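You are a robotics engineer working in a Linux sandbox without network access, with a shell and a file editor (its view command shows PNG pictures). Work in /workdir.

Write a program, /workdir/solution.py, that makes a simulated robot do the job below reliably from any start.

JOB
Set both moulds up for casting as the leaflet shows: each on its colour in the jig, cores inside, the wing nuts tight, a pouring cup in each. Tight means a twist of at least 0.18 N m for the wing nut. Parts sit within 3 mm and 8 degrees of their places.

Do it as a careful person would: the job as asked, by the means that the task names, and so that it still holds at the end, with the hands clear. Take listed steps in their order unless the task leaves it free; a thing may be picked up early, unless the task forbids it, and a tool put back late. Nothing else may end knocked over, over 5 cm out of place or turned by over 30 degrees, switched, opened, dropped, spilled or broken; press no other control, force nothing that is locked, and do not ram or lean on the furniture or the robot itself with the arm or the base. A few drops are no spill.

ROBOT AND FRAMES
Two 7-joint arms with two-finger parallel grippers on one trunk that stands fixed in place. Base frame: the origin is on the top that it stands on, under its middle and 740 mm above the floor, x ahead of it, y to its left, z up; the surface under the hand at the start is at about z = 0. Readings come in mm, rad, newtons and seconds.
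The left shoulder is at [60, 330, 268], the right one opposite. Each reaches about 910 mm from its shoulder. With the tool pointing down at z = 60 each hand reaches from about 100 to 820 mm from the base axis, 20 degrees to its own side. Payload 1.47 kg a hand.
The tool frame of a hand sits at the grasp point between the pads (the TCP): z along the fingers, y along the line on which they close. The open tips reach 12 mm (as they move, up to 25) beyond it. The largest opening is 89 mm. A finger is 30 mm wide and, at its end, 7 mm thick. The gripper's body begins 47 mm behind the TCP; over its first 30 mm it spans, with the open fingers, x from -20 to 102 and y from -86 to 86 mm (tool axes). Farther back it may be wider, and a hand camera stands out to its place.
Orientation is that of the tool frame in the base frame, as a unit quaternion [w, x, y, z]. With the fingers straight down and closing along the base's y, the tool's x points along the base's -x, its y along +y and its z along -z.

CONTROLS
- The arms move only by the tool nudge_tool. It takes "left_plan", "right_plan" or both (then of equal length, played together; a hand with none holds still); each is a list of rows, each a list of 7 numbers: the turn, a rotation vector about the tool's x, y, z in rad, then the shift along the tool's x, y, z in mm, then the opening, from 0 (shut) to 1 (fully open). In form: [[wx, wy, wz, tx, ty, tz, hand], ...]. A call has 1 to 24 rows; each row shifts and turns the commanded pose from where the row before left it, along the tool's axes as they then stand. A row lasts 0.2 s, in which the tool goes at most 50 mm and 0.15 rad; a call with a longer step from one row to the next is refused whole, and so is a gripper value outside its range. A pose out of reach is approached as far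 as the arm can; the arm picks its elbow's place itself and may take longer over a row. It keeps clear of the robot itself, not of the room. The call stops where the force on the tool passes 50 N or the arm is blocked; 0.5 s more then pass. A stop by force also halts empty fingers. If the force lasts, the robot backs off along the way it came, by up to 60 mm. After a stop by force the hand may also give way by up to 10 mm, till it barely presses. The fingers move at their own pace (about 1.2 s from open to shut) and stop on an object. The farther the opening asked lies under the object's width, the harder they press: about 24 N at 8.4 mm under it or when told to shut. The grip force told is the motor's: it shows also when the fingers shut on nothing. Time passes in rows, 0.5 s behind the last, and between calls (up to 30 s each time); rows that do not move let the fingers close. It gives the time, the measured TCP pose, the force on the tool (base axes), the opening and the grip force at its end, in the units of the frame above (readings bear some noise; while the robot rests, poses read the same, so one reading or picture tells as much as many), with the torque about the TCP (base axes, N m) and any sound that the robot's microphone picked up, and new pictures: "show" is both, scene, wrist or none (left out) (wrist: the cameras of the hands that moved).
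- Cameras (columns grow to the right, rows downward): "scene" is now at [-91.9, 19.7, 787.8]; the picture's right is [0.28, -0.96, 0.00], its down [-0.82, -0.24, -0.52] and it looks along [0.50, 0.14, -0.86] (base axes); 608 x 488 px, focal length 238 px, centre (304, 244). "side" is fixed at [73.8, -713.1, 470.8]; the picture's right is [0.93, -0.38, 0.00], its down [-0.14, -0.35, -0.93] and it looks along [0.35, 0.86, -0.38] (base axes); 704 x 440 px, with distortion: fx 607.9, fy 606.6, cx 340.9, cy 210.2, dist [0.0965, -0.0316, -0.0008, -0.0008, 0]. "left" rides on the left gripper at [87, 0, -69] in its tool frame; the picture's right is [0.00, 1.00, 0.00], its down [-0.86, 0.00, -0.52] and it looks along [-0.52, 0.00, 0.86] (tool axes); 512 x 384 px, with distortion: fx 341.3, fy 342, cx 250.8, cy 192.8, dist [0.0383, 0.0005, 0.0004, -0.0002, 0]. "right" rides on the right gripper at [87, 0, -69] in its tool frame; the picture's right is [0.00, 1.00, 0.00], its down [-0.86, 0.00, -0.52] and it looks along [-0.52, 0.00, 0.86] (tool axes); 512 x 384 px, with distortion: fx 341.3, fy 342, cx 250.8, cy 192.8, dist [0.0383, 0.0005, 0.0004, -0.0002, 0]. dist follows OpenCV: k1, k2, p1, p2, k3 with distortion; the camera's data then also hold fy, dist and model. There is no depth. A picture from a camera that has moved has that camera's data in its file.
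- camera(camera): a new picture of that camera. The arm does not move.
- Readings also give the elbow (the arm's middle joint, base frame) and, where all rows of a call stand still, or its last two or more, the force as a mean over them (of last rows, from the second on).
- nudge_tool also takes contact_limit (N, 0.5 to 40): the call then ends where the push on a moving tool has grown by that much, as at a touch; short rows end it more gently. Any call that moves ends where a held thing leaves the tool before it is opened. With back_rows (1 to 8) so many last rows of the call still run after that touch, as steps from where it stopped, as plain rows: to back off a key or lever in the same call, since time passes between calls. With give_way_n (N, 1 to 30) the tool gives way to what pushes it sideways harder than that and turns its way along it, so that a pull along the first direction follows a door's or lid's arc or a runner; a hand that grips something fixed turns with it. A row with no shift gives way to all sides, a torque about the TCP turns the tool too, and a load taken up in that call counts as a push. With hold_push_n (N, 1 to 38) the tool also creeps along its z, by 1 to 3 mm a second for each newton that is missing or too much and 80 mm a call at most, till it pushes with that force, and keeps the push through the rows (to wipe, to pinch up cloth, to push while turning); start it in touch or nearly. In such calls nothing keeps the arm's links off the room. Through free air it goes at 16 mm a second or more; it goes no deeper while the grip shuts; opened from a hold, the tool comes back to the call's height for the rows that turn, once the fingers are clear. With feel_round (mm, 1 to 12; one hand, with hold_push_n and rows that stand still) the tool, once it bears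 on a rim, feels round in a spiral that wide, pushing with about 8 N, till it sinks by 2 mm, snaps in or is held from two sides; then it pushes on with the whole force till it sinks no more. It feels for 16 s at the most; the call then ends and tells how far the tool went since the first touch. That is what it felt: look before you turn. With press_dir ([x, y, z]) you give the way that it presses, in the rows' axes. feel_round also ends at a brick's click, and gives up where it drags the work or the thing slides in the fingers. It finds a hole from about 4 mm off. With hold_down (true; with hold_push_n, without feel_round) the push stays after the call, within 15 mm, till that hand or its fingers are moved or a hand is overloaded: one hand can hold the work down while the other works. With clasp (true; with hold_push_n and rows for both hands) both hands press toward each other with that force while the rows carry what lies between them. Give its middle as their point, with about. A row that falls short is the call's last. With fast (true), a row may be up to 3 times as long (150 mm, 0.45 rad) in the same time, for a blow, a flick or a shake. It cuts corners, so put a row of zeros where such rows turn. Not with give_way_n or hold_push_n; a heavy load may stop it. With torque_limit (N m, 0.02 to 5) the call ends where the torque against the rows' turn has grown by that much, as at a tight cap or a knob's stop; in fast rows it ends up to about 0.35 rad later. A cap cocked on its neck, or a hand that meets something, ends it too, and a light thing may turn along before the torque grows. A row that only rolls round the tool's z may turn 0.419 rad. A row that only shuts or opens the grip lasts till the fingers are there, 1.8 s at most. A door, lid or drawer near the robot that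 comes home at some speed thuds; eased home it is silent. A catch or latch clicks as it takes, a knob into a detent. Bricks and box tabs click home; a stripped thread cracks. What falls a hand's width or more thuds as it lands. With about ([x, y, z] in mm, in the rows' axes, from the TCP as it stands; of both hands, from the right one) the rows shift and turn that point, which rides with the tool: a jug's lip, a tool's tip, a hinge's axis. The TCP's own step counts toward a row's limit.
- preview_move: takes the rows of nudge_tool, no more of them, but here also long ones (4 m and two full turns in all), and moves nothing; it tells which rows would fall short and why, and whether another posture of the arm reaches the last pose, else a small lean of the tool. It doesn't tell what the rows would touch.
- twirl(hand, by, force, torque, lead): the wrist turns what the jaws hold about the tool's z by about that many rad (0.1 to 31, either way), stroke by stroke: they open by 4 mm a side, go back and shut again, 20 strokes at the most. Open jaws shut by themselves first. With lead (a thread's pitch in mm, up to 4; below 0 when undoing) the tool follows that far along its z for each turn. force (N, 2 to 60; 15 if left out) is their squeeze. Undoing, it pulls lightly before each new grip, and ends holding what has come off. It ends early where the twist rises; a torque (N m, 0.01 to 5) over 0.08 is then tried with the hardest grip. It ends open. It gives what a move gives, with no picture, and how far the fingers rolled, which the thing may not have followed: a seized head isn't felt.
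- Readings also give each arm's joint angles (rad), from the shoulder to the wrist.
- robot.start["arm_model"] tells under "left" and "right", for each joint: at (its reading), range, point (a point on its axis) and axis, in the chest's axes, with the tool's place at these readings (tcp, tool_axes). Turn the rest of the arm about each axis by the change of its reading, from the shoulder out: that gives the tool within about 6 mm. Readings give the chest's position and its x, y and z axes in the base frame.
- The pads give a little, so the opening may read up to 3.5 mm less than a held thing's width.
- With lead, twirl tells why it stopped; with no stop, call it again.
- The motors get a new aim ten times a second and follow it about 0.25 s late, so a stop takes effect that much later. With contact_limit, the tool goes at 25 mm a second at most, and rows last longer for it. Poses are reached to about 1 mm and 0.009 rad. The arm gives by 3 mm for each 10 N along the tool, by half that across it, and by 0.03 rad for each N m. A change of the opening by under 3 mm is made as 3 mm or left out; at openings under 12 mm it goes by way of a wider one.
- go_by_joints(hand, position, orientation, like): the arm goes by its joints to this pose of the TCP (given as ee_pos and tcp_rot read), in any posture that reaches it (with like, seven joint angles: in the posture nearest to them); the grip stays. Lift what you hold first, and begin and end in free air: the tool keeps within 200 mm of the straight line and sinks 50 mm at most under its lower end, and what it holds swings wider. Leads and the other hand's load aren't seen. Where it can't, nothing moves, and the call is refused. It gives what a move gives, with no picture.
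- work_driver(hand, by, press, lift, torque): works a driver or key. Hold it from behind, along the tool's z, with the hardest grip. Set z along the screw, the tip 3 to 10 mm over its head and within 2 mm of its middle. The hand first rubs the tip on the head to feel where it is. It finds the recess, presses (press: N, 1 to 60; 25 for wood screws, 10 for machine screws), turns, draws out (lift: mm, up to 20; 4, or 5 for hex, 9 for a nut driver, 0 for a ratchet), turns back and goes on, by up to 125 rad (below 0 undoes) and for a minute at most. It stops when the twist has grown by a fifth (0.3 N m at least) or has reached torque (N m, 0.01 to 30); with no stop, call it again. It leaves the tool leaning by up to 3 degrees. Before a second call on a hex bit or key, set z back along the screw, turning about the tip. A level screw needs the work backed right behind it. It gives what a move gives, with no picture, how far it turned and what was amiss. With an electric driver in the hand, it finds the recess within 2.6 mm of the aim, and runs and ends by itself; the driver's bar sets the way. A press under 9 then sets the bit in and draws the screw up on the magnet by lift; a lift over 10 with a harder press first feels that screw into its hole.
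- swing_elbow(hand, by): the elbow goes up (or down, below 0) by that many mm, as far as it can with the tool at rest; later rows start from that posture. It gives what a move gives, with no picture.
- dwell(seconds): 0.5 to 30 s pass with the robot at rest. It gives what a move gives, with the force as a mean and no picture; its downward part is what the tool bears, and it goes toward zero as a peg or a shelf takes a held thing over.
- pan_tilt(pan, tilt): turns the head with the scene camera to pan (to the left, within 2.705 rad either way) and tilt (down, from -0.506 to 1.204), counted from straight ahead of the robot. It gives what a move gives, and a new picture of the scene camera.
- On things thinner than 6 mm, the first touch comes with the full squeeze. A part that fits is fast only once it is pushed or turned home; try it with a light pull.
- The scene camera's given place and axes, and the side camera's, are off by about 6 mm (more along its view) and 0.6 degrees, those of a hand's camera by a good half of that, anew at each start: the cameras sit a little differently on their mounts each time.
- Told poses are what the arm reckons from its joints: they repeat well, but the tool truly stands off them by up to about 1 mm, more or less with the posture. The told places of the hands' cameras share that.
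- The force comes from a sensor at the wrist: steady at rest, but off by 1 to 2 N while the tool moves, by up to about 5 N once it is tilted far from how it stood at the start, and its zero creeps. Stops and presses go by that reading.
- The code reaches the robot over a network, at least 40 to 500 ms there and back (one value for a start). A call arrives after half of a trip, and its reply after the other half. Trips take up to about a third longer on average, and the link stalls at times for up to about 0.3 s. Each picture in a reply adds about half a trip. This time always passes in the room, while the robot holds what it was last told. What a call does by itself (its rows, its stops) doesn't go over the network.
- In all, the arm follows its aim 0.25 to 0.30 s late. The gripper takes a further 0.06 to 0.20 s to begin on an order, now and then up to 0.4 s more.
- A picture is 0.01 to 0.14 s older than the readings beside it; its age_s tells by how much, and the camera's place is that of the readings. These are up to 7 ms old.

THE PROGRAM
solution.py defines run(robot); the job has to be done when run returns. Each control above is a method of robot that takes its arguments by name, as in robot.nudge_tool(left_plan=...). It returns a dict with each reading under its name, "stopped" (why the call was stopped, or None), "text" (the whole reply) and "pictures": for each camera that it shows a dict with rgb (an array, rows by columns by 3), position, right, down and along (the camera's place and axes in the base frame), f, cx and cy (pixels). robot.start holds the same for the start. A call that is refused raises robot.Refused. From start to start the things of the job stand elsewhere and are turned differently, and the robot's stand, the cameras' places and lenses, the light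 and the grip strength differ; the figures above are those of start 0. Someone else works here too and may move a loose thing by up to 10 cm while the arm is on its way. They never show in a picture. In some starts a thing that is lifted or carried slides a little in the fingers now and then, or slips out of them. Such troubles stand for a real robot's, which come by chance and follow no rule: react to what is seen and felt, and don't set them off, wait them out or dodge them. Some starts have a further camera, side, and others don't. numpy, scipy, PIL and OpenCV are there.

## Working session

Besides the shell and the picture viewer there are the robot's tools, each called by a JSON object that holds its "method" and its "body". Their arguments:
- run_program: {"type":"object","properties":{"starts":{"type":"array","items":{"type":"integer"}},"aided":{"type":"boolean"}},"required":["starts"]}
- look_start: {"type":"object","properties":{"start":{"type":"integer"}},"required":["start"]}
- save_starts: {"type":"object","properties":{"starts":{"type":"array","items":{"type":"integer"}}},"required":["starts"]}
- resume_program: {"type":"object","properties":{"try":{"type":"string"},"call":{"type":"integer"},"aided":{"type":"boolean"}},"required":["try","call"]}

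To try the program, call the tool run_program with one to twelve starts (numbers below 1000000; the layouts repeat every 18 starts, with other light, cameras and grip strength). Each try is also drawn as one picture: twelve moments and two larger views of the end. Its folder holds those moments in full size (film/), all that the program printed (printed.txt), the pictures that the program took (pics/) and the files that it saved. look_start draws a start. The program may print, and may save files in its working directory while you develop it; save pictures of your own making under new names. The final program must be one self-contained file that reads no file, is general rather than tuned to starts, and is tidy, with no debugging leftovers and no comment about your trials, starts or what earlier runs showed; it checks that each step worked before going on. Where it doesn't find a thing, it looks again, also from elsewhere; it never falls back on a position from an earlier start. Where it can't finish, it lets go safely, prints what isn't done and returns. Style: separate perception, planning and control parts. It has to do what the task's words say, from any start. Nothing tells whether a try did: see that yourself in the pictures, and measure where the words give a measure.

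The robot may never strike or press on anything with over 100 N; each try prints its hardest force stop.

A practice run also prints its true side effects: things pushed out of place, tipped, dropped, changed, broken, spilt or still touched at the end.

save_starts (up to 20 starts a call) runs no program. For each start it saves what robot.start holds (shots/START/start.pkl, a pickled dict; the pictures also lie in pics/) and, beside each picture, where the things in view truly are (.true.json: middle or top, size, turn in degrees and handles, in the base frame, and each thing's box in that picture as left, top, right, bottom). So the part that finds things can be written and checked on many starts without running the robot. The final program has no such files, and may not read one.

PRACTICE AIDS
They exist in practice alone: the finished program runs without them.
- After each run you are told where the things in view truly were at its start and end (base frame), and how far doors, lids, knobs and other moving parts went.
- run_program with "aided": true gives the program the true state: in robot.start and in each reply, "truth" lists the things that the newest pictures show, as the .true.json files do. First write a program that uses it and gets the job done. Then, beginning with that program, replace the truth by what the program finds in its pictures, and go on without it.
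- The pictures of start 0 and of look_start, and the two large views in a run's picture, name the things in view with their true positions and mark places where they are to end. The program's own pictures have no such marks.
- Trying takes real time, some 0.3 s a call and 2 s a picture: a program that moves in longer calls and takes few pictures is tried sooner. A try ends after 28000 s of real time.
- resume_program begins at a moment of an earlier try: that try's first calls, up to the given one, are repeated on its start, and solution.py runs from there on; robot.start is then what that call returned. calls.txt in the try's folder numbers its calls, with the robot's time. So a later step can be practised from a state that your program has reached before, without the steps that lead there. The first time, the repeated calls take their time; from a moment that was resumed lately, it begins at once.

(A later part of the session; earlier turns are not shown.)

```bash
cd /workdir; cat src/00_head* src/10_geometry* src/20_models*
```

```text
"""Sets two moulds up for casting in the jig, in the order of the leaflet.

Lengths are in mm and angles in rad. A pose is a 4 x 4 matrix in the base frame.
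The sections are: geometry, models, perception, planning, control and the job.
"""
import itertools
from dataclasses import dataclass, field, replace
from functools import cached_property, lru_cache, partial

import cv2
import numpy as np
from scipy.ndimage import map_coordinates
from scipy.optimize import least_squares
from scipy.spatial import ConvexHull
from scipy.spatial.transform import Rotation


# ----------------------------------------------------------------------------
# Geometry
# ----------------------------------------------------------------------------

DEG = np.pi / 180
inverse = np.linalg.inv
norm = np.linalg.norm


def frame(position=(0, 0, 0), axes=np.eye(3)):
    pose = np.eye(4)
    pose[:3, :3], pose[:3, 3] = axes, position
    return pose


def shift(x=0.0, y=0.0, z=0.0):
    return frame((x, y, z))


def turn(x=0.0, y=0.0, z=0.0):
    """The pose that turns by this rotation vector."""
    return frame(axes=cv2.Rodrigues(np.array([x, y, z], float))[0])


def turn_of(pose):
    return Rotation.from_matrix(pose[:3, :3]).as_rotvec()


def yaw_of(pose):
    return np.arctan2(pose[1, 0] - pose[0, 1], pose[0, 0] + pose[1, 1])


def lean_of(pose):
    """The angle between a pose's z and the vertical."""
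    return np.arccos(np.clip(pose[2, 2], -1, 1))


def apply(pose, points):
    return np.asarray(points, float) @ pose[:3, :3].T + pose[:3, 3]


def at(pose, position):
    return frame(position, pose[:3, :3])


def raised(pose, height):
    return shift(z=height) @ pose


def blend(start, end, share):
    step = turn(*share * turn_of(inverse(start) @ end))
    return at(start @ step, start[:3, 3] + share * (end[:3, 3] - start[:3, 3]))


def apart(first, second):
    """The distance and the angle between two poses."""
    step = inverse(first) @ second
    return norm(step[:3, 3]), norm(turn_of(step))


def flat_distance(first, second):
    return norm(np.subtract(first[:2], second[:2]))


class Edges:
    """Points along edges, with each one's direction, length and the two faces that meet there."""

    def __init__(self, table):
        self.table = table
        self.points, self.tangents = table[:, 0:3], table[:, 3:6]
        self.face_a, self.face_b, self.lengths = table[:, 6:9], table[:, 9:12], table[:, 12]
        self.sharp = table[:, 13] > 0

    @staticmethod
    def along(start, end, face_a, face_b, sharp, spacing):
        length = norm(end - start)
        count = max(1, round(length / spacing))
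        points = start + np.outer((np.arange(count) + 0.5) / count, end - start)
        rest = np.r_[(end - start) / length, face_a, face_b, length / count, sharp]
        return np.c_[points, np.tile(rest, (count, 1))]

    def moved(self, pose):
        turned = [vectors @ pose[:3, :3].T for vectors in (self.tangents, self.face_a, self.face_b)]
        return Edges(np.hstack([apply(pose, self.points), *turned, self.table[:, 12:]]))

    def __getitem__(self, chosen):
        return Edges(self.table[chosen])

    def __len__(self):
        return len(self.table)


class Solid:
    """The convex hull of some corners."""

    def __init__(self, corners, spacing=2.5):
        self.hull = ConvexHull(np.asarray(corners, float))
        self.corners = self.hull.points[self.hull.vertices]
        self.planes = np.unique(self.hull.equations.round(5), axis=0)
        self.spacing = spacing

    @cached_property
    def edges(self):
        hull, tables = self.hull, []
        for face, neighbours in enumerate(hull.neighbors):
            for other in neighbours[neighbours > face]:
                face_a, face_b = hull.equations[[face, other], :3]
                if face_a @ face_b < np.cos(DEG):
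                    ends = hull.points[np.intersect1d(hull.simplices[face], hull.simplices[other])]
                    sharp = face_a @ face_b < np.cos(25 * DEG)
                    tables.append(Edges.along(*ends, face_a, face_b, sharp, self.spacing))
        return Edges(np.vstack(tables))

    def distance(self, points):
        """A lower bound of each point's distance from the solid; negative inside it."""
        return (points @ self.planes[:, :3].T + self.planes[:, 3]).max(axis=1)

    def hides(self, points, eye, margin=-0.3):
        """Which of the points the solid, grown by the margin, hides from the eye."""
        start = points @ self.planes[:, :3].T + self.planes[:, 3] - margin
        end = self.planes[:, :3] @ eye + self.planes[:, 3] - margin
        crossing = start / np.where(start == end, 1e-9, start - end)
        enters = np.where(start > 0, np.where(end < 0, crossing, 2), 0).max(axis=1)
        leaves = np.where((start <= 0) & (end > 0), crossing, 1).min(axis=1)
        return enters < leaves


def ring(radius, z, x=0.0, y=0.0, sides=28):
    angles = np.arange(sides) * 2 * np.pi / sides
    return np.c_[x + radius * np.cos(angles), y + radius * np.sin(angles), np.full(sides, z)]


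def rectangle(length, width, z, x=0.0, y=0.0):
    signs = ((1, 1), (-1, 1), (-1, -1), (1, -1))
    return np.array([(x + i * length / 2, y + j * width / 2, z) for i, j in signs])


def lathe(profile, x=0.0, y=0.0, sides=28, spacing=2.5):
    """A round solid from its (radius, height) pairs."""
    return Solid(np.vstack([ring(radius, z, x, y, sides) for radius, z in profile]), spacing)


def box(xs, ys, zs, spacing=2.5):
    return Solid(list(itertools.product(xs, ys, zs)), spacing)


def slab(length, width, height, bevel):
    """A block with bevelled corners that stands on z = 0."""
    sizes = ((length, width - 2 * bevel), (length - 2 * bevel, width))
    return Solid(np.vstack([rectangle(*size, z) for size in sizes for z in (0, height)]))


def marking(corners, facing=1):
    """The edge of a hole or of a coloured patch in a level face that looks up (1) or down (-1)."""
    face = np.array([0, 0, facing])
    sides = zip(corners, np.roll(corners, -1, axis=0))
    return np.vstack([Edges.along(start, end, face, face, True, 2.5) for start, end in sides])


class Shape:
    """A rigid body made of convex solids and of markings on their faces."""

    def __init__(self, solids, markings=()):
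        self.solids, self.markings = solids, list(markings)
        self.corners = np.vstack([solid.corners for solid in solids])
        self.centre = (self.corners.min(axis=0) + self.corners.max(axis=0)) / 2
        self.radius = norm(self.corners - self.centre, axis=1).max()

    @cached_property
    def edges(self):
        return Edges(np.vstack([solid.edges.table for solid in self.solids] + self.markings))

    @cached_property
    def skin(self):
        """Points on the surface, for clearance checks."""
        return np.vstack([self.corners, self.edges.points])

    def distance(self, points):
        return np.min([solid.distance(points) for solid in self.solids], axis=0)


@dataclass(eq=False, frozen=True)
class Thing:
    """A shape at a pose; the score tells how well the pictures bear it out."""
    shape: Shape
    pose: np.ndarray = field(default_factory=frame)
    score: float = 0.0

    @cached_property
    def centre(self):
        return apply(self.pose, self.shape.centre)

    @cached_property
    def corners(self):
        return apply(self.pose, self.shape.corners)

    @cached_property
    def skin(self):
        return apply(self.pose, self.shape.skin)

    @cached_property
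    def bounds(self):
        return self.corners.min(axis=0), self.corners.max(axis=0)

    def moved(self, motion):
        return replace(self, pose=motion @ self.pose)

    def distance(self, points):
        return self.shape.distance(apply(inverse(self.pose), points))

    def hides(self, points, eye, margin=-0.3):
        points, eye = apply(inverse(self.pose), points), apply(inverse(self.pose), eye)
        return np.any([solid.hides(points, eye, margin) for solid in self.shape.solids], axis=0)


def merged(things):
    """One shape made of several things."""
    return Shape([Solid(apply(thing.pose, solid.corners)) for thing in things for solid in thing.shape.solids],
                 [Edges(table).moved(thing.pose).table for thing in things for table in thing.shape.markings])


def clearance(movers, obstacles, enough):
    """The least distance between two sets of things, or `enough` if it is more."""
    least = enough
    for pair in itertools.product(movers, obstacles):
        for first, second in (pair, pair[::-1]):
            low, high = second.bounds[0] - enough, second.bounds[1] + enough
            if (first.bounds[1] > low).all() and (first.bounds[0] < high).all():
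                near = first.skin[((first.skin > low) & (first.skin < high)).all(axis=1)]
                least = min(least, second.distance(near).min(initial=enough))
    return least

# ----------------------------------------------------------------------------
# Models of the parts, the jig and the hand
# ----------------------------------------------------------------------------

BOARD_THICKNESS = 9.0
PLATE_THICKNESS = 14.0
PATCH_THICKNESS = 0.4
HALF_HEIGHT = 20.0
BAR_THICKNESS = 10.0
MOULD_OFFSET = 36.0
STUD_OFFSET = 90.0
STUD_HEIGHT = 57.0
THREAD_LEAD = 1.25
CAVITY_DEPTH = 8.0
CUP_SINKS = 20.4
CAVITIES = {"pink": [(12.4, 0.0)], "green": [(7.4, 19.0), (7.4, -19.0)]}
PINS = ((33, -15), (-33, 15))


@dataclass(frozen=True, eq=False)
class Grip:
    """A pair of opposite faces: their distance, their (x, z) points, and the turn about z that lays them across y."""
    width: float
    contacts: np.ndarray
    yaw: float = 0.0


def face_points(xs, zs):
    return np.array([(x, 0, z) for x in xs for z in np.arange(zs[0], zs[1] + 0.1, 0.5)])


class Part(Shape):
    """A kind of loose part. Its frame sits under its middle, as it stands in the finished set-up.

    rests: the other ways in which it can lie. safe_lean: from how far it falls back onto its foot.
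    is_soft: whether a grip squashes it.
    """

    def __init__(self, name, colour, solids, markings=(), grips=(), rests=(), safe_lean=0.0,
                 is_round=False, is_soft=False):
        super().__init__(solids, markings)
        self.name, self.colour, self.grips, self.is_round, self.is_soft = name, colour, grips, is_round, is_soft
        self.rests, self.safe_lean = [frame(), *rests], safe_lean
        self.spins = [turn(z=yaw * DEG) for yaw in range(0, 360, 15 if is_round else 180)]


def mould_half(colour, lower):
    solids = [slab(84, 48, HALF_HEIGHT, 2)]
    if lower:
        solids += [lathe([(4.5, HALF_HEIGHT), (2.8, HALF_HEIGHT + 5)], *xy, sides=16) for xy in PINS]
        holes = [marking(ring(radius, HALF_HEIGHT, x)) for radius, x in CAVITIES[colour]]
    else:
        holes = [marking(ring(5.8, HALF_HEIGHT))]
        holes += [marking(ring(radius, 0, x), -1) for radius, x in CAVITIES[colour]]
        holes += [marking(ring(4.5, 0, *xy), -1) for xy in PINS]
    grips = [Grip(48, face_points(range(-38, 39, 4), (0, HALF_HEIGHT)))]
    return Part(f"{'lower' if lower else 'upper'} {colour} mould half", colour, solids, holes, grips, is_soft=True)


def core(size, radius, safe_lean):
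    body = lathe([(radius - 0.8, 0), (radius, 0.8), (radius, 15.8), (radius - 2.4, 19)])
    return Part(f"{size} brass core", "brass", [body], grips=[Grip(2 * radius, face_points([0], (1, 16)))],
                is_round=True, rests=[turn(y=90 * DEG)], safe_lean=safe_lean)


def clamp_bar():
    holes = [marking(ring(radius, z, side * x), facing)
             for radius, x in ((4.9, STUD_OFFSET), (7.7, MOULD_OFFSET))
             for side in (1, -1) for z, facing in ((BAR_THICKNESS, 1), (0, -1))]
    grips = [Grip(46, face_points(range(-96, 97, 4), (0, BAR_THICKNESS)))]
    return Part("clamp bar", "wood", [slab(208, 45.8, BAR_THICKNESS, 5)], holes, grips)


def wing_nut():
    wing = ((7, 2), (18.8, 10.5), (18.5, 21), (13, 21), (7, 11))
    wings = [Solid([(side * x, y, z) for x, z in wing for y in (-1.7, 1.7)], 1.8) for side in (1, -1)]
    bore = [marking(ring(4.35, 11.6)), marking(ring(4.35, 0), -1)]
    grips = [Grip(17.4, face_points([0], (0, 11.5))), Grip(38, face_points([0], (12, 21)), 90 * DEG)]
    return Part("wing nut", "grey", [lathe([(8.9, 0), (7.5, 11.6)]), *wings], bore, grips,
                rests=[turn(x=98 * DEG)], safe_lean=24 * DEG)


def pouring_cup():
    stem, bowl = lathe([(4, 0), (5.2, 1.5), (5.2, 18)]), lathe([(5.2, 18), (16, 29), (16, 41)])
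    return Part("pouring cup", "grey", [stem, bowl], [marking(ring(14.5, 41))], [Grip(32, face_points([0], (29, 41)))],
                is_round=True, is_soft=True, rests=[turn(y=69.5 * DEG), turn(y=90 * DEG), turn(y=180 * DEG)])


LOWER = {colour: mould_half(colour, True) for colour in CAVITIES}
UPPER = {colour: mould_half(colour, False) for colour in CAVITIES}
CORE = {"pink": core("large", 11.9, 28 * DEG), "green": core("small", 6.9, 19 * DEG)}
BAR, NUT, CUP = clamp_bar(), wing_nut(), pouring_cup()
CUP_STAND = Part("cup stand", "wood", [box((-15, 15), (-15, 15), (0, 12))], [marking(ring(6, 12))])
STOCK = {LOWER["pink"]: 1, UPPER["pink"]: 1, LOWER["green"]: 1, UPPER["green"]: 1, BAR: 1, CUP_STAND: 2,
         CORE["pink"]: 1, CORE["green"]: 2, CUP: 2, NUT: 2}

# The jig's frame sits on the middle of its plate; its y points from the pink patch to the green one.
SIDE_OF = {"green": 1, "pink": -1}
PATCHES = [marking(rectangle(74, 40, PATCH_THICKNESS, y=side * MOULD_OFFSET)) for side in (1, -1)]
POSTS = [solid for y in (STUD_OFFSET, -STUD_OFFSET)
         for solid in (lathe([(7, 0), (7, 40.4)], y=y, sides=6),
                       lathe([(4, 40.4), (4, STUD_HEIGHT - 1), (3.1, STUD_HEIGHT)], y=y, sides=16))]
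PLATE = Solid(np.vstack([rectangle(108.3, 208.2, 0), rectangle(109.6, 209.6, -PLATE_THICKNESS)]))
JIG = Shape([PLATE, *POSTS], PATCHES)

JIG_HEIGHT = BOARD_THICKNESS + PLATE_THICKNESS
BOARD = Shape([box((-135, 185), (-400, 400), (-JIG_HEIGHT, -PLATE_THICKNESS), 8)])
TABLE = Shape([box((-1200, 1200), (-1200, 1200), (-100, -JIG_HEIGHT), 1000)])

# The leaflet's frame sits on the middle of its lower edge; it leans back along x.
LEAFLET_WIDTH, LEAFLET_SLOPE = 420.0, 32 * DEG
LEAFLET = Shape([Solid([(x, side * LEAFLET_WIDTH / 2, z) for side in (1, -1)
                        for x, z in ((0, 0), (265 * np.tan(LEAFLET_SLOPE), 265), (193, 0))], 6)])

ROBOT_FOOT = Shape([lathe([(64, 0), (64, 16)], sides=16, spacing=10),
                    lathe([(48, 0), (48, 330)], sides=16, spacing=15)])

FULL_GAP = 88.8
TOOL_DOWN = turn(y=np.pi)
CAMERA_MOUNT = frame((86.7, 0, -69.4), turn(y=-31.2 * DEG)[:3, :3] @ turn(z=90 * DEG)[:3, :3])


def tip_depth(gap):
    """How far the finger tips reach beyond the TCP; they swing on 55 mm links."""
    return np.sqrt(55 ** 2 - (gap / 2 - 8.9) ** 2) - 30.0


@lru_cache(maxsize=None)
def finger_shape(gap):
    """Both fingers with their links, in the tool's frame."""
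    pieces = (
        [(11, 0, 0), (15, 0, 4), (15, 0, 38), (11, 7, 0), (15, 7, 4), (15, 7, 38)],
        [(8, 0, 9), (8, 13.5, 9), (8, 0, 42), (8, 13.5, 42)],
        [(14, 4, 40), (14, 14, 40), (14, 31, 57), (14, 31, 68), (14, 4, 68)],
        [(7, 31, 57), (7, 49, 77), (7, 20, 95), (7, 20, 65)],
    )
    tip = tip_depth(gap)
    return Shape([Solid([(front * x, side * (gap / 2 + out), tip - back)
                         for x, out, back in piece for front in (1, -1)], 4)
                  for piece in pieces for side in (1, -1)])


HAND_BODY = Shape([
    Solid(np.vstack([rectangle(48, 100, -47), rectangle(66, 100, -110), ring(38, -150, sides=12)]), 12),
    lathe([(45, -150), (50, -280)], sides=12, spacing=20),
    Solid([(x, y, z) for x, z in ((95, -50), (111, -72), (90, -84), (75, -62)) for y in (-14, 14)], 8),
    Solid([(x, y, z) for x, z in ((88, -80), (76, -70), (36, -112), (36, -100)) for y in (-6, 6)], 12),
    box((-58, -30), (-20, 20), (-122, -82), 10),
])
```

```bash
cd /workdir; cat src/30_vision* src/35_scene* src/36_parts*
```

```text
# ----------------------------------------------------------------------------
# Perception: cameras and the fitting of shapes to the edges in their pictures
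# ----------------------------------------------------------------------------

UNSUPPORTED_EDGE_COST = 0.25
SEARCH_BORDER = 80


class Camera:
    """What has been learnt about one camera: how it sits on its mount, and its colour cast."""

    def __init__(self):
        self.mount_error = frame()
        self.grey = None


class View:
    """One picture. A hand's view knows the tool's pose and the fingers that stand in its way."""

    def __init__(self, picture, camera, gap=None):
        self.rgb, self.camera = picture["rgb"], camera
        left, _, right = np.linalg.svd(np.array([picture[axis] for axis in ("right", "down", "along")]).T)
        self.told = frame(picture["position"], left @ right)
        self.focal = np.array([picture["f"], picture.get("fy", picture["f"])])
        self.middle = np.array([picture["cx"], picture["cy"]])
        self.distortion = np.array(picture.get("dist", np.zeros(5)), float)
        self.size = np.array(self.rgb.shape[1::-1])
        self.tool = self.told @ inverse(CAMERA_MOUNT)
        self.fingers = [] if gap is None else [Thing(finger_shape(round(gap)), self.tool)]

    @property
    def pose(self):
        return self.told @ self.camera.mount_error

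    @property
    def eye(self):
        return self.pose[:3, 3]

    def project(self, points):
        pose = self.pose
        local = (np.asarray(points, float) - pose[:3, 3]) @ pose[:3, :3]
        depth = np.maximum(local[..., 2], 1.0)
        x, y = np.clip(local[..., 0] / depth, -3, 3), np.clip(local[..., 1] / depth, -3, 3)
        k1, k2, p1, p2, k3 = self.distortion
        square = np.minimum(x * x + y * y, 1.5)
        gain = 1 + square * (k1 + square * (k2 + square * k3))
        bent = (x * gain + 2 * p1 * x * y + p2 * (square + 2 * x * x),
                y * gain + 2 * p2 * x * y + p1 * (square + 2 * y * y))
        return np.stack(bent, axis=-1) * self.focal + self.middle

    def rays(self, pixels):
        plain = (np.asarray(pixels, float).reshape(-1, 1, 2) - self.middle) / self.focal
        straight = cv2.undistortPoints(plain, np.eye(3), self.distortion).reshape(-1, 2)
        return np.c_[straight, np.ones(len(straight))] @ self.pose[:3, :3].T

    def on_level(self, pixels, z):
        """Where the rays through these pixels meet the level plane at height z."""
        rays = self.rays(pixels)
        return self.eye + rays * (z - self.eye[2]) / np.minimum(rays[:, 2:], -1e-3)

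    def scale(self, point):
        """Pixels per mm at a point."""
        return self.focal[0] / max(1.0, (point - self.eye) @ self.pose[:3, 2])

    def inside(self, pixels, border=3):
        return ((pixels >= border) & (pixels < self.size - 1 - border)).all(axis=-1)

    def silhouette(self, things, grow=0):
        mask = np.zeros(self.rgb.shape[:2], np.uint8)
        for thing in things:
            for solid in thing.shape.solids:
                pixels = self.project(apply(thing.pose, solid.corners)).round().astype(np.int32)
                cv2.fillConvexPoly(mask, cv2.convexHull(pixels), 1)
        return cv2.dilate(mask, disc(grow)) > 0

    def lookup(self, mask, pixels):
        columns, rows = np.moveaxis(np.clip(pixels.round().astype(int), 0, self.size - 1), -1, 0)
        return mask[rows, columns]

    def clear(self, pixels):
        return self.inside(pixels) & ~self.lookup(self.finger_mask, pixels)

    def read(self, mask, points):
        """For each point: 1 where it lies on the mask, 0 where off it, and NaN where it can't be seen."""
        pixels = self.project(points)
        return np.where(self.clear(pixels), self.lookup(mask, pixels), np.nan)

    def shows(self, thing):
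        """The share of a thing's corners that lie in the picture and clear of the fingers."""
        return self.clear(self.project(thing.corners)).mean()

    @cached_property
    def finger_mask(self):
        return self.silhouette(self.fingers, grow=4)

    @cached_property
    def smooth(self):
        return cv2.GaussianBlur(self.rgb.astype(np.float32), (0, 0), 0.7)

    @cached_property
    def colours(self):
        """A mask for each colour of the set, told apart after taking out the camera's cast."""
        red, green, blue = np.moveaxis(np.log(self.smooth * self.camera.grey.mean() / self.camera.grey + 4), 2, 0)
        warm, cool = red - green, blue - green
        grey = (np.abs(warm) < 0.09) & (np.abs(cool + 0.03) < 0.12)
        return {"green": (warm < -0.18) & (cool < -0.08), "pink": (warm + cool > 0.28) & (warm > 0.2),
                "brass": cool < -0.42, "wood": (warm > 0.07) & (cool < -0.28), "grey": grey,
                "paper": grey & (green > np.log(self.camera.grey.mean()) + 0.35), "blue": cool - warm > 0.25}

    @cached_property
    def light(self):
        """The picture in linear light, where blur does not move an edge."""
        return cv2.GaussianBlur((self.rgb.astype(np.float32) / 255) ** 2.2, (0, 0), 0.7)

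    @cached_property
    def edge_field(self):
        """Per pixel, the clearer of the edges in brightness and in hue; see edge_vectors."""
        logs = np.log(cv2.GaussianBlur(self.smooth, (0, 0), 0.6) + 15)
        plain, hue = edge_vectors(self.smooth, 3), edge_vectors(logs - logs.mean(axis=2, keepdims=True), 0.018)
        return np.where(norm(plain, axis=2, keepdims=True) > norm(hue, axis=2, keepdims=True), plain, hue)

    @cached_property
    def wide_edge_field(self):
        return cv2.copyMakeBorder(cv2.GaussianBlur(self.edge_field, (0, 0), 1.2), *[SEARCH_BORDER] * 4, 0)


def edge_vectors(image, noise):
    """Per pixel, the strength of the edge there (0 to 1) as a vector at twice its normal's angle."""
    dx, dy = (cv2.Scharr(image, -1, *order, scale=1 / 32) for order in ((1, 0), (0, 1)))
    doubled = np.dstack([(dx * dx - dy * dy).sum(axis=2), (2 * dx * dy).sum(axis=2)])
    energy = norm(doubled, axis=2) + 1e-9
    slope = np.sqrt(energy)
    strength = (slope / (cv2.dilate(slope, disc(2)) + noise)) ** 2
    return doubled * (strength / energy)[..., None]


def disc(radius):
    return cv2.getStructuringElement(cv2.MORPH_ELLIPSE, (2 * radius + 1, 2 * radius + 1))


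def sample(image, pixels):
    """The image's channels at pixel positions that need not be whole."""
    where = [pixels[..., 1], pixels[..., 0]]
    return np.stack([map_coordinates(image[..., channel], where, order=1, mode="nearest")
                     for channel in range(image.shape[2])], axis=-1)


def may_hide(blocker, thing, eye):
    """A quick test by bounding spheres."""
    sight, offset = thing.centre - eye, blocker.centre - eye
    share = np.clip(offset @ sight / (sight @ sight), 0, 1)
    return norm(offset - share * sight) < blocker.shape.radius + thing.shape.radius


class Outline:
    """The edges of a thing that a view shows, as points of the shape with their pixels and normals."""

    def __init__(self, view, thing, blockers=(), edges=None):
        eye = apply(inverse(thing.pose), view.eye)
        edges = thing.shape.edges if edges is None else edges
        sight = eye - edges.points
        front_a, front_b = (np.einsum("ij,ij->i", face, sight) > 0 for face in (edges.face_a, edges.face_b))
        edges = edges[np.where(edges.sharp, front_a | front_b, front_a ^ front_b)]
        if len(thing.shape.solids) > 1:
            edges = edges[~np.any([solid.hides(edges.points, eye) for solid in thing.shape.solids], axis=0)]
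        at_hand = norm(thing.centre - view.tool[:3, 3]) < thing.shape.radius + 60
        for other in [other for other in blockers if may_hide(other, thing, view.eye)] + view.fingers * int(at_hand):
            edges = edges[~other.hides(apply(thing.pose, edges.points), view.eye, 0.4)]
        pixels = view.project(apply(thing.pose, edges.points))
        along = view.project(apply(thing.pose, edges.points + 0.1 * edges.tangents)) - pixels
        stretch = norm(along, axis=1) + 1e-9
        kept = view.inside(pixels) if at_hand else view.clear(pixels)
        self.view, self.points, self.pixels = view, edges.points[kept], pixels[kept]
        self.normals = (along[:, ::-1] * (1, -1) / stretch[:, None])[kept]
        self.lengths = (edges.lengths * stretch * 10)[kept]
        lit = np.maximum(edges.face_a @ thing.pose[2, :3], edges.face_b @ thing.pose[2, :3]) > 0.8
        self.expected = self.lengths @ np.where(lit, 1, 0.5)[kept]

    @property
    def doubled(self):
        x, y = self.normals.T
        return np.c_[x * x - y * y, 2 * x * y] * self.lengths[:, None]

    def support(self):
        """How many pixels of the outline the picture bears out, and how many it should; unlit edges count less."""
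        return float((sample(self.view.edge_field, self.pixels) * self.doubled).sum()), self.expected

    def rough_score(self):
        """A score that forgives an error of a pixel or two."""
        support = (sample(self.view.wide_edge_field, self.pixels + SEARCH_BORDER) * self.doubled).sum()
        return support - 0.5 * UNSUPPORTED_EDGE_COST * self.expected

    def best_shift(self, reach):
        """The shift in pixels that lays the outline best on the picture's edges, and how well."""
        pixels = self.pixels.round().astype(int)
        low, high = pixels.min(axis=0), pixels.max(axis=0) + 1
        pattern = np.zeros((*(high - low)[::-1], 2), np.float32)
        np.add.at(pattern, tuple((pixels - low).T[::-1]), self.doubled)
        (left, top), (right, bottom) = low - reach + SEARCH_BORDER, high + reach + SEARCH_BORDER
        scores = cv2.matchTemplate(self.view.wide_edge_field[top:bottom, left:right], pattern, cv2.TM_CCORR)
        _, best, _, offset = cv2.minMaxLoc(scores)
        return np.array(offset) - reach, best - 0.5 * UNSUPPORTED_EDGE_COST * self.expected

    def nearby_edges(self, reach):
        """For each point, the pixel of the picture's edge within reach along its normal, and a weight."""
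        steps = np.arange(-reach - 1.5, reach + 1.6, 0.5)
        line = self.pixels[:, None] + steps[:, None] * self.normals[:, None]
        seen, light = (sample(image, line) for image in (self.view.smooth, self.view.light))
        slope, light_slope = (norm(profile[:, 2:] - profile[:, :-2], axis=2) for profile in (seen, light))
        steps, each = steps[1:-1], np.arange(len(line))
        is_peak = (slope[:, 1:-1] >= slope[:, :-2]) & (slope[:, 1:-1] >= slope[:, 2:])
        appeal = is_peak * np.sqrt(slope[:, 1:-1]) * np.exp(-0.5 * (steps[1:-1] / reach) ** 2)
        peak = np.clip(appeal.argmax(axis=1) + 1, 2, len(steps) - 3)
        strength = slope[each, peak] * (appeal.max(axis=1) > 0)
        peak = peak - 1 + np.array([light_slope[each, peak + step] for step in (-1, 0, 1)]).argmax(axis=0)
        before, here, after = (light_slope[each, peak + step] for step in (-1, 0, 1))
        fraction = np.clip(0.5 * (before - after) / np.minimum(before - 2 * here + after, -1e-9), -1, 1)
        found = self.pixels + (steps[peak] + 0.5 * fraction)[:, None] * self.normals
        return found, self.lengths / 3 * strength ** 2 / (strength ** 2 + 12 ** 2)


def judge(views, thing, blockers=()):
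    """Scores a thing: the edge length that the views bear out, less a cost for all of its length."""
    support, length = np.sum([Outline(view, thing, blockers).support() for view in views], axis=0)
    return replace(thing, score=support - UNSUPPORTED_EDGE_COST * length), support / max(length, 1.0)


def refine(views, thing, slack, blockers=(), axes=np.eye(3), reaches=(3, 2, 1.5, 1.5)):
    """Fits a thing's pose to the views' edges. slack: how far it may be off, along and about the axes."""
    stiffness = np.diag(1 / np.square(slack))
    moved = np.zeros(6)
    for reach in reaches:
        slopes, misses, weights = [], [], []
        for view in views:
            outline = Outline(view, thing, blockers)
            if len(outline.points):
                found, weight = outline.nearby_edges(reach)
                points = apply(thing.pose, outline.points)
                pull = np.stack([((view.project(points + 0.1 * axis) - outline.pixels) * outline.normals).sum(axis=1)
                                 for axis in np.eye(3)], axis=1) * 10
                slopes.append(np.c_[pull @ axes, np.cross(points - thing.centre, pull) @ axes])
                misses.append(((found - outline.pixels) * outline.normals).sum(axis=1))
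                weights.append(weight)
        if not slopes:
            break
        slope, miss, weight = np.vstack(slopes), np.concatenate(misses), np.concatenate(weights)
        step = np.zeros(6)
        for spread in reach * np.array([1, 0.5, 0.3, 0.25]):
            trust = weight / (1 + ((miss - slope @ step) / spread) ** 2) / 0.4 ** 2
            step = np.linalg.solve(slope.T @ (slope * trust[:, None]) + stiffness,
                                   slope.T @ (trust * miss) - stiffness @ moved)
        moved += step
        motion = shift(*thing.centre + axes @ step[:3]) @ turn(*axes @ step[3:]) @ shift(*-thing.centre)
        thing = replace(thing, pose=motion @ thing.pose)
    return judge(views, thing, blockers)[0]


def slide(view, thing, reach, blockers=()):
    """Slides a thing on its level by up to reach pixels to where it suits the view best."""
    outline = Outline(view, thing, blockers)
    if len(outline.points) < 8:
        return replace(thing, score=-np.inf)
    offset, score = outline.best_shift(int(min(reach, SEARCH_BORDER)))
    centre = view.on_level(view.project(thing.centre) + offset, thing.centre[2])[0]
    return Thing(thing.shape, shift(*centre - thing.centre) @ thing.pose, score)


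def calibrate(views, jig):
    """Finds a hand camera's mount error and the jig's pose together, from several views of the patches."""
    camera, patches, start = views[0].camera, Edges(np.vstack(PATCHES)), jig.pose
    slack = np.array([30, 30, 1.5, 0.2, 3.5, 3.5, 5, 0.006, 0.006, 0.006])
    known = np.r_[np.zeros(4), camera.mount_error[:3, 3], turn_of(camera.mount_error)]

    def take(values):
        camera.mount_error = shift(*values[4:7]) @ turn(*values[7:])
        return Thing(JIG, shift(*values[:3]) @ start @ turn(z=values[3]))

    def misses(values):
        pose = take(values).pose
        return np.concatenate([((outline.view.project(apply(pose, outline.points)) - found) * outline.normals).sum(1)
                               for outline, found, _ in seen])

    for reach in (20, 12, 8, 5, 3, 2, 2):
        outlines = [Outline(view, take(known), edges=patches) for view in views]
        seen = [(outline, *outline.nearby_edges(reach)) for outline in outlines if len(outline.points)]
        weight = np.minimum(np.concatenate([weight for _, _, weight in seen]), 1)
        for spread in (reach / 2, reach / 4):
            trust = np.sqrt(weight / (1 + (misses(known) / spread) ** 2))
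            known = least_squares(lambda values: np.r_[trust * misses(values), 1.5 * values / slack],
                                  known, x_scale=slack, max_nfev=3).x
    return take(known), float(np.median(np.abs(misses(known))))

def blobs(mask, least_area):
    count, labels, stats, centres = cv2.connectedComponentsWithStats(mask.astype(np.uint8))
    return [(labels == index, centres[index]) for index in range(1, count)
            if stats[index, cv2.CC_STAT_AREA] >= least_area]


def redness(colours):
    return np.log((colours[..., 0] + 8) / (colours[..., 1] + 8))


def find_jig(view):
    """Looks for the jig round each green blob; its other patch has to be pink."""
    green = (redness(view.smooth) < -0.08) & (view.smooth[..., 1] > 1.08 * view.smooth[..., 2] + 5)
    found = []
    for blob, pixel in blobs(green, 30):
        centre = view.on_level(pixel, JIG_HEIGHT)[0]
        scale = view.scale(centre)
        if 0.3 < blob.sum() / scale ** 2 / (74 * 40) < 1.6:
            poses = [frame(centre) @ turn(z=yaw * DEG) @ shift(y=-MOULD_OFFSET) for yaw in range(0, 360, 5)]
            found += [slide(view, Thing(JIG, pose), 2 + 6 * scale) for pose in poses]
    for jig in sorted(found, key=lambda thing: -thing.score)[:12]:
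        jig = refine([view], jig, (10, 10, 4, 1e-4, 1e-4, 0.1), reaches=(6, 3, 2, 1.5))
        spots = [(0, MOULD_OFFSET, 0), (0, -MOULD_OFFSET, 0), (0, 0, 0), (35, 80, 0), (-35, -80, 0)]
        colours = sample(view.smooth, view.project(apply(jig.pose, spots)))
        red, bright = redness(colours), colours.sum(axis=1)
        if (red[1:] > red[0] + 0.25).all() and bright[1] > 1.2 * bright[2:].max() and judge([view], jig)[1] > 0.3:
            return Thing(JIG, at(jig.pose, view.on_level(view.project(jig.pose[:3, 3]), JIG_HEIGHT)[0]))
    return None



def board_grey(views, jig):
    """The colour that the black board has in one camera's views."""
    spots = apply(jig.pose, [(x, y, -PLATE_THICKNESS) for x in range(-120, 180, 12) for y in range(-380, 390, 12)])
    seen = [sample(view.smooth, pixels[view.clear(pixels)]) for view in views for pixels in [view.project(spots)]]
    return np.median(np.vstack(seen), axis=0)


def find_leaflet(views, jig):
    """Places the leaflet so that there is paper just inside its lower and side edges, and none outside."""
    def border(inset):
        across = LEAFLET_WIDTH / 2 - inset
        flat = [(inset, y) for y in np.linspace(-across, across, 20)]
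        flat += [(up, side * across) for up in range(20, 140, 20) for side in (1, -1)]
        return np.array([(up * np.sin(LEAFLET_SLOPE), y, up * np.cos(LEAFLET_SLOPE)) if up > 0 else (up, y, 0)
                         for up, y in flat])

    def paper(poses, points):
        spots = np.array([apply(pose, points) for pose in poses])
        return np.nansum([view.read(view.colours["paper"], spots) - 0.5 for view in views], axis=(0, 2))

    best = at(jig.pose, (*apply(jig.pose, (260, 0, 0))[:2], 0))
    for step, counts in ((14, (6, 14, 2)), (5, (3, 4, 3)), (1.5, (3, 4, 3))):
        poses = [best @ shift(step * x, step * y) @ turn(z=step * yaw / 210)
                 for x, y, yaw in itertools.product(*(range(-count, count + 1) for count in counts))]
        best = poses[np.argmax(paper(poses, border(step + 1)) - paper(poses, border(-step - 1)))]
    return Thing(LEAFLET, best)


def find_cloth(views):
    """The space that looks blue from all sides, as one obstacle per heap."""
    cell = 12
    grid = np.moveaxis(np.mgrid[0:800:cell, -1000:1000:cell, cell:160:cell], 0, -1)
    votes = np.array([view.read(view.colours["blue"], grid) for view in views])
    filled = np.cumprod((np.nansum(votes, axis=0) >= 2) & ~(votes == 0).any(axis=0), axis=2) > 0
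    heaps = [grid[filled & blob[..., None]] for blob, _ in blobs(filled[..., 0], 25)]
    return [Thing(Shape([Solid(np.vstack([heap, heap * (1, 1, 0)]), 20)])) for heap in heaps]


def resting(part, rest, yaw, spot):
    """A part in one of its rests, with its centre over a spot of the surface that bears it."""
    pose = turn(z=yaw) @ rest @ shift(*-part.centre)
    return Thing(part, shift(*spot) @ raised(pose, -apply(pose, part.corners)[:, 2].min()))


def ground_under(position, supports):
    """The spot under a position on the highest of the supports there."""
    heights = np.arange(80.0, -1, -1)
    line = np.c_[np.tile(position[:2], (len(heights), 1)), heights - 0.5]
    solid = np.any([support.distance(line) < 0 for support in supports], axis=0)
    return np.r_[position[:2], heights[solid.argmax()] if solid.any() else 0]


def seeds(view, part, known, board):
    """Pixels in the middle of the patches that have a part's colour and that no known thing accounts for."""
    scale = view.focal[0] / view.eye[2]
    mask = view.colours[part.colour] & ~view.finger_mask & ~view.silhouette(known, grow=2)
    if part.colour in ("grey", "wood"):
        round_about = cv2.medianBlur(view.rgb, 2 * int(min(2 * part.radius, 60) * scale) + 1).sum(axis=2)
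        brighter = view.smooth.sum(axis=2) > (1.35 if part.colour == "grey" else 1.1) * round_about + 10
        mask &= brighter | (~view.silhouette([board], grow=2) if part.colour == "grey" else False)
    least_area = (0.1 * part.radius ** 2 if part.radius > 30 else 14) * scale ** 2
    joined = cv2.morphologyEx(mask.astype(np.uint8), cv2.MORPH_CLOSE, disc(int(4 * scale)))
    pixels = []
    for blob, centre in blobs(joined, least_area):
        points = np.argwhere(blob)[:, ::-1]
        pixels.append(centre)
        for _ in range(4):
            points = points[norm(points - pixels[-1], axis=1) > 1.1 * part.radius * scale]
            if len(points) > 2 * least_area:
                far = points[norm(points - pixels[-1], axis=1).argmax()]
                pixels.append(points[norm(points - far, axis=1) < 1.2 * part.radius * scale].mean(axis=0))
    return pixels


def colour_share(views, thing, blockers=()):
    """How much of a part's silhouette has the part's colour."""
    top, matching, seen = thing.corners[thing.corners[:, 2] > thing.centre[2]], 0, 0
    for view in views:
        in_front = [other for other in blockers if may_hide(other, thing, view.eye) and other.hides(top, view.eye).any()]
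        mask = view.silhouette([thing]) & ~view.finger_mask & ~view.silhouette(in_front)
        matching, seen = matching + view.colours[thing.shape.colour][mask].sum(), seen + mask.sum()
    return matching / max(1, seen)


def identify(views, view, pixel, part, reach, supports, blockers):
    """The poses of a part that fit the views best, from a seed pixel in one of them."""
    spot = ground_under(view.on_level(pixel, 20)[0], supports)
    found = []
    for rest in part.rests:
        span = 2 * np.pi if abs(rest[2, 2]) < 0.99 else 0.01 if part.is_round else np.pi
        guesses = [resting(part, rest, yaw, spot) for yaw in np.arange(0, span, 5 / part.radius)]
        offset = view.on_level(pixel, guesses[0].centre[2])[0] - guesses[0].centre
        guesses = [slide(view, Thing(part, shift(*offset) @ guess.pose), 2 + reach * view.scale(spot))
                   for guess in guesses]
        found += sorted(guesses, key=lambda guess: -guess.score)[:2]
    found = sorted((guess for guess in found if guess.score > 0), key=lambda guess: -guess.score)[:4]
    near = sorted(views, key=lambda other: -other.shows(found[0]) * other.scale(spot))[:5] if found else []
    return [fitted for guess in found for fitted in [fit_loose(near, guess, blockers)] if fitted.score > 0]


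def fit_loose(views, guess, blockers, reaches=(3, 2, 1.5)):
    """Fits a part that rests somewhere. Its score is 0 unless both edges and colour bear it out."""
    tilt = 0.1 if guess.shape.radius > 30 else 0.02
    thing = refine(views, guess, (8, 8, 1 if tilt > 0.05 else 0.2, tilt, tilt, 0.2), blockers, reaches=reaches)
    sound = colour_share(views, thing, blockers) > 0.25
    return thing if sound else replace(thing, score=0)


def overlap(first, second):
    cores = [thing.centre + 0.6 * (thing.corners - thing.centre) for thing in (first, second)]
    return min(first.distance(cores[1]).min(), second.distance(cores[0]).min()) < 0


def find_parts(views, parts, known, board, supports, within):
    """Finds parts of the given kinds in one camera's views, at spots that the test `within` accepts."""
    found = []
    for _, kinds in itertools.groupby(parts, key=lambda part: (part.colour, part.radius > 30)):
        kinds, tried, guesses = list(kinds), [], []
        starts = [(view, pixel) for view in views for pixel in seeds(view, kinds[0], known + found, board)]
        for view, pixel in sorted(starts, key=lambda start: norm(start[1] - start[0].middle)):
            spot = view.on_level(pixel, 20)[0]
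            if within(spot) and sum(norm(spot - other) < 0.6 * kinds[0].radius + 5 for other in tried) < 2:
                tried.append(spot)
                guesses += [guess for part in kinds for guess in
                            identify(views, view, pixel, part, 0.4 * part.radius + 2, supports, known + found)]
        found += distinct(guesses, found + [thing for thing in known if thing not in supports])
    return found


def distinct(things, taken=()):
    """The best things that overlap neither each other nor those already taken."""
    kept = []
    for thing in sorted(things, key=lambda thing: -thing.score):
        if not any(overlap(thing, other) for other in [*taken, *kept]):
            kept.append(thing)
    return kept
```

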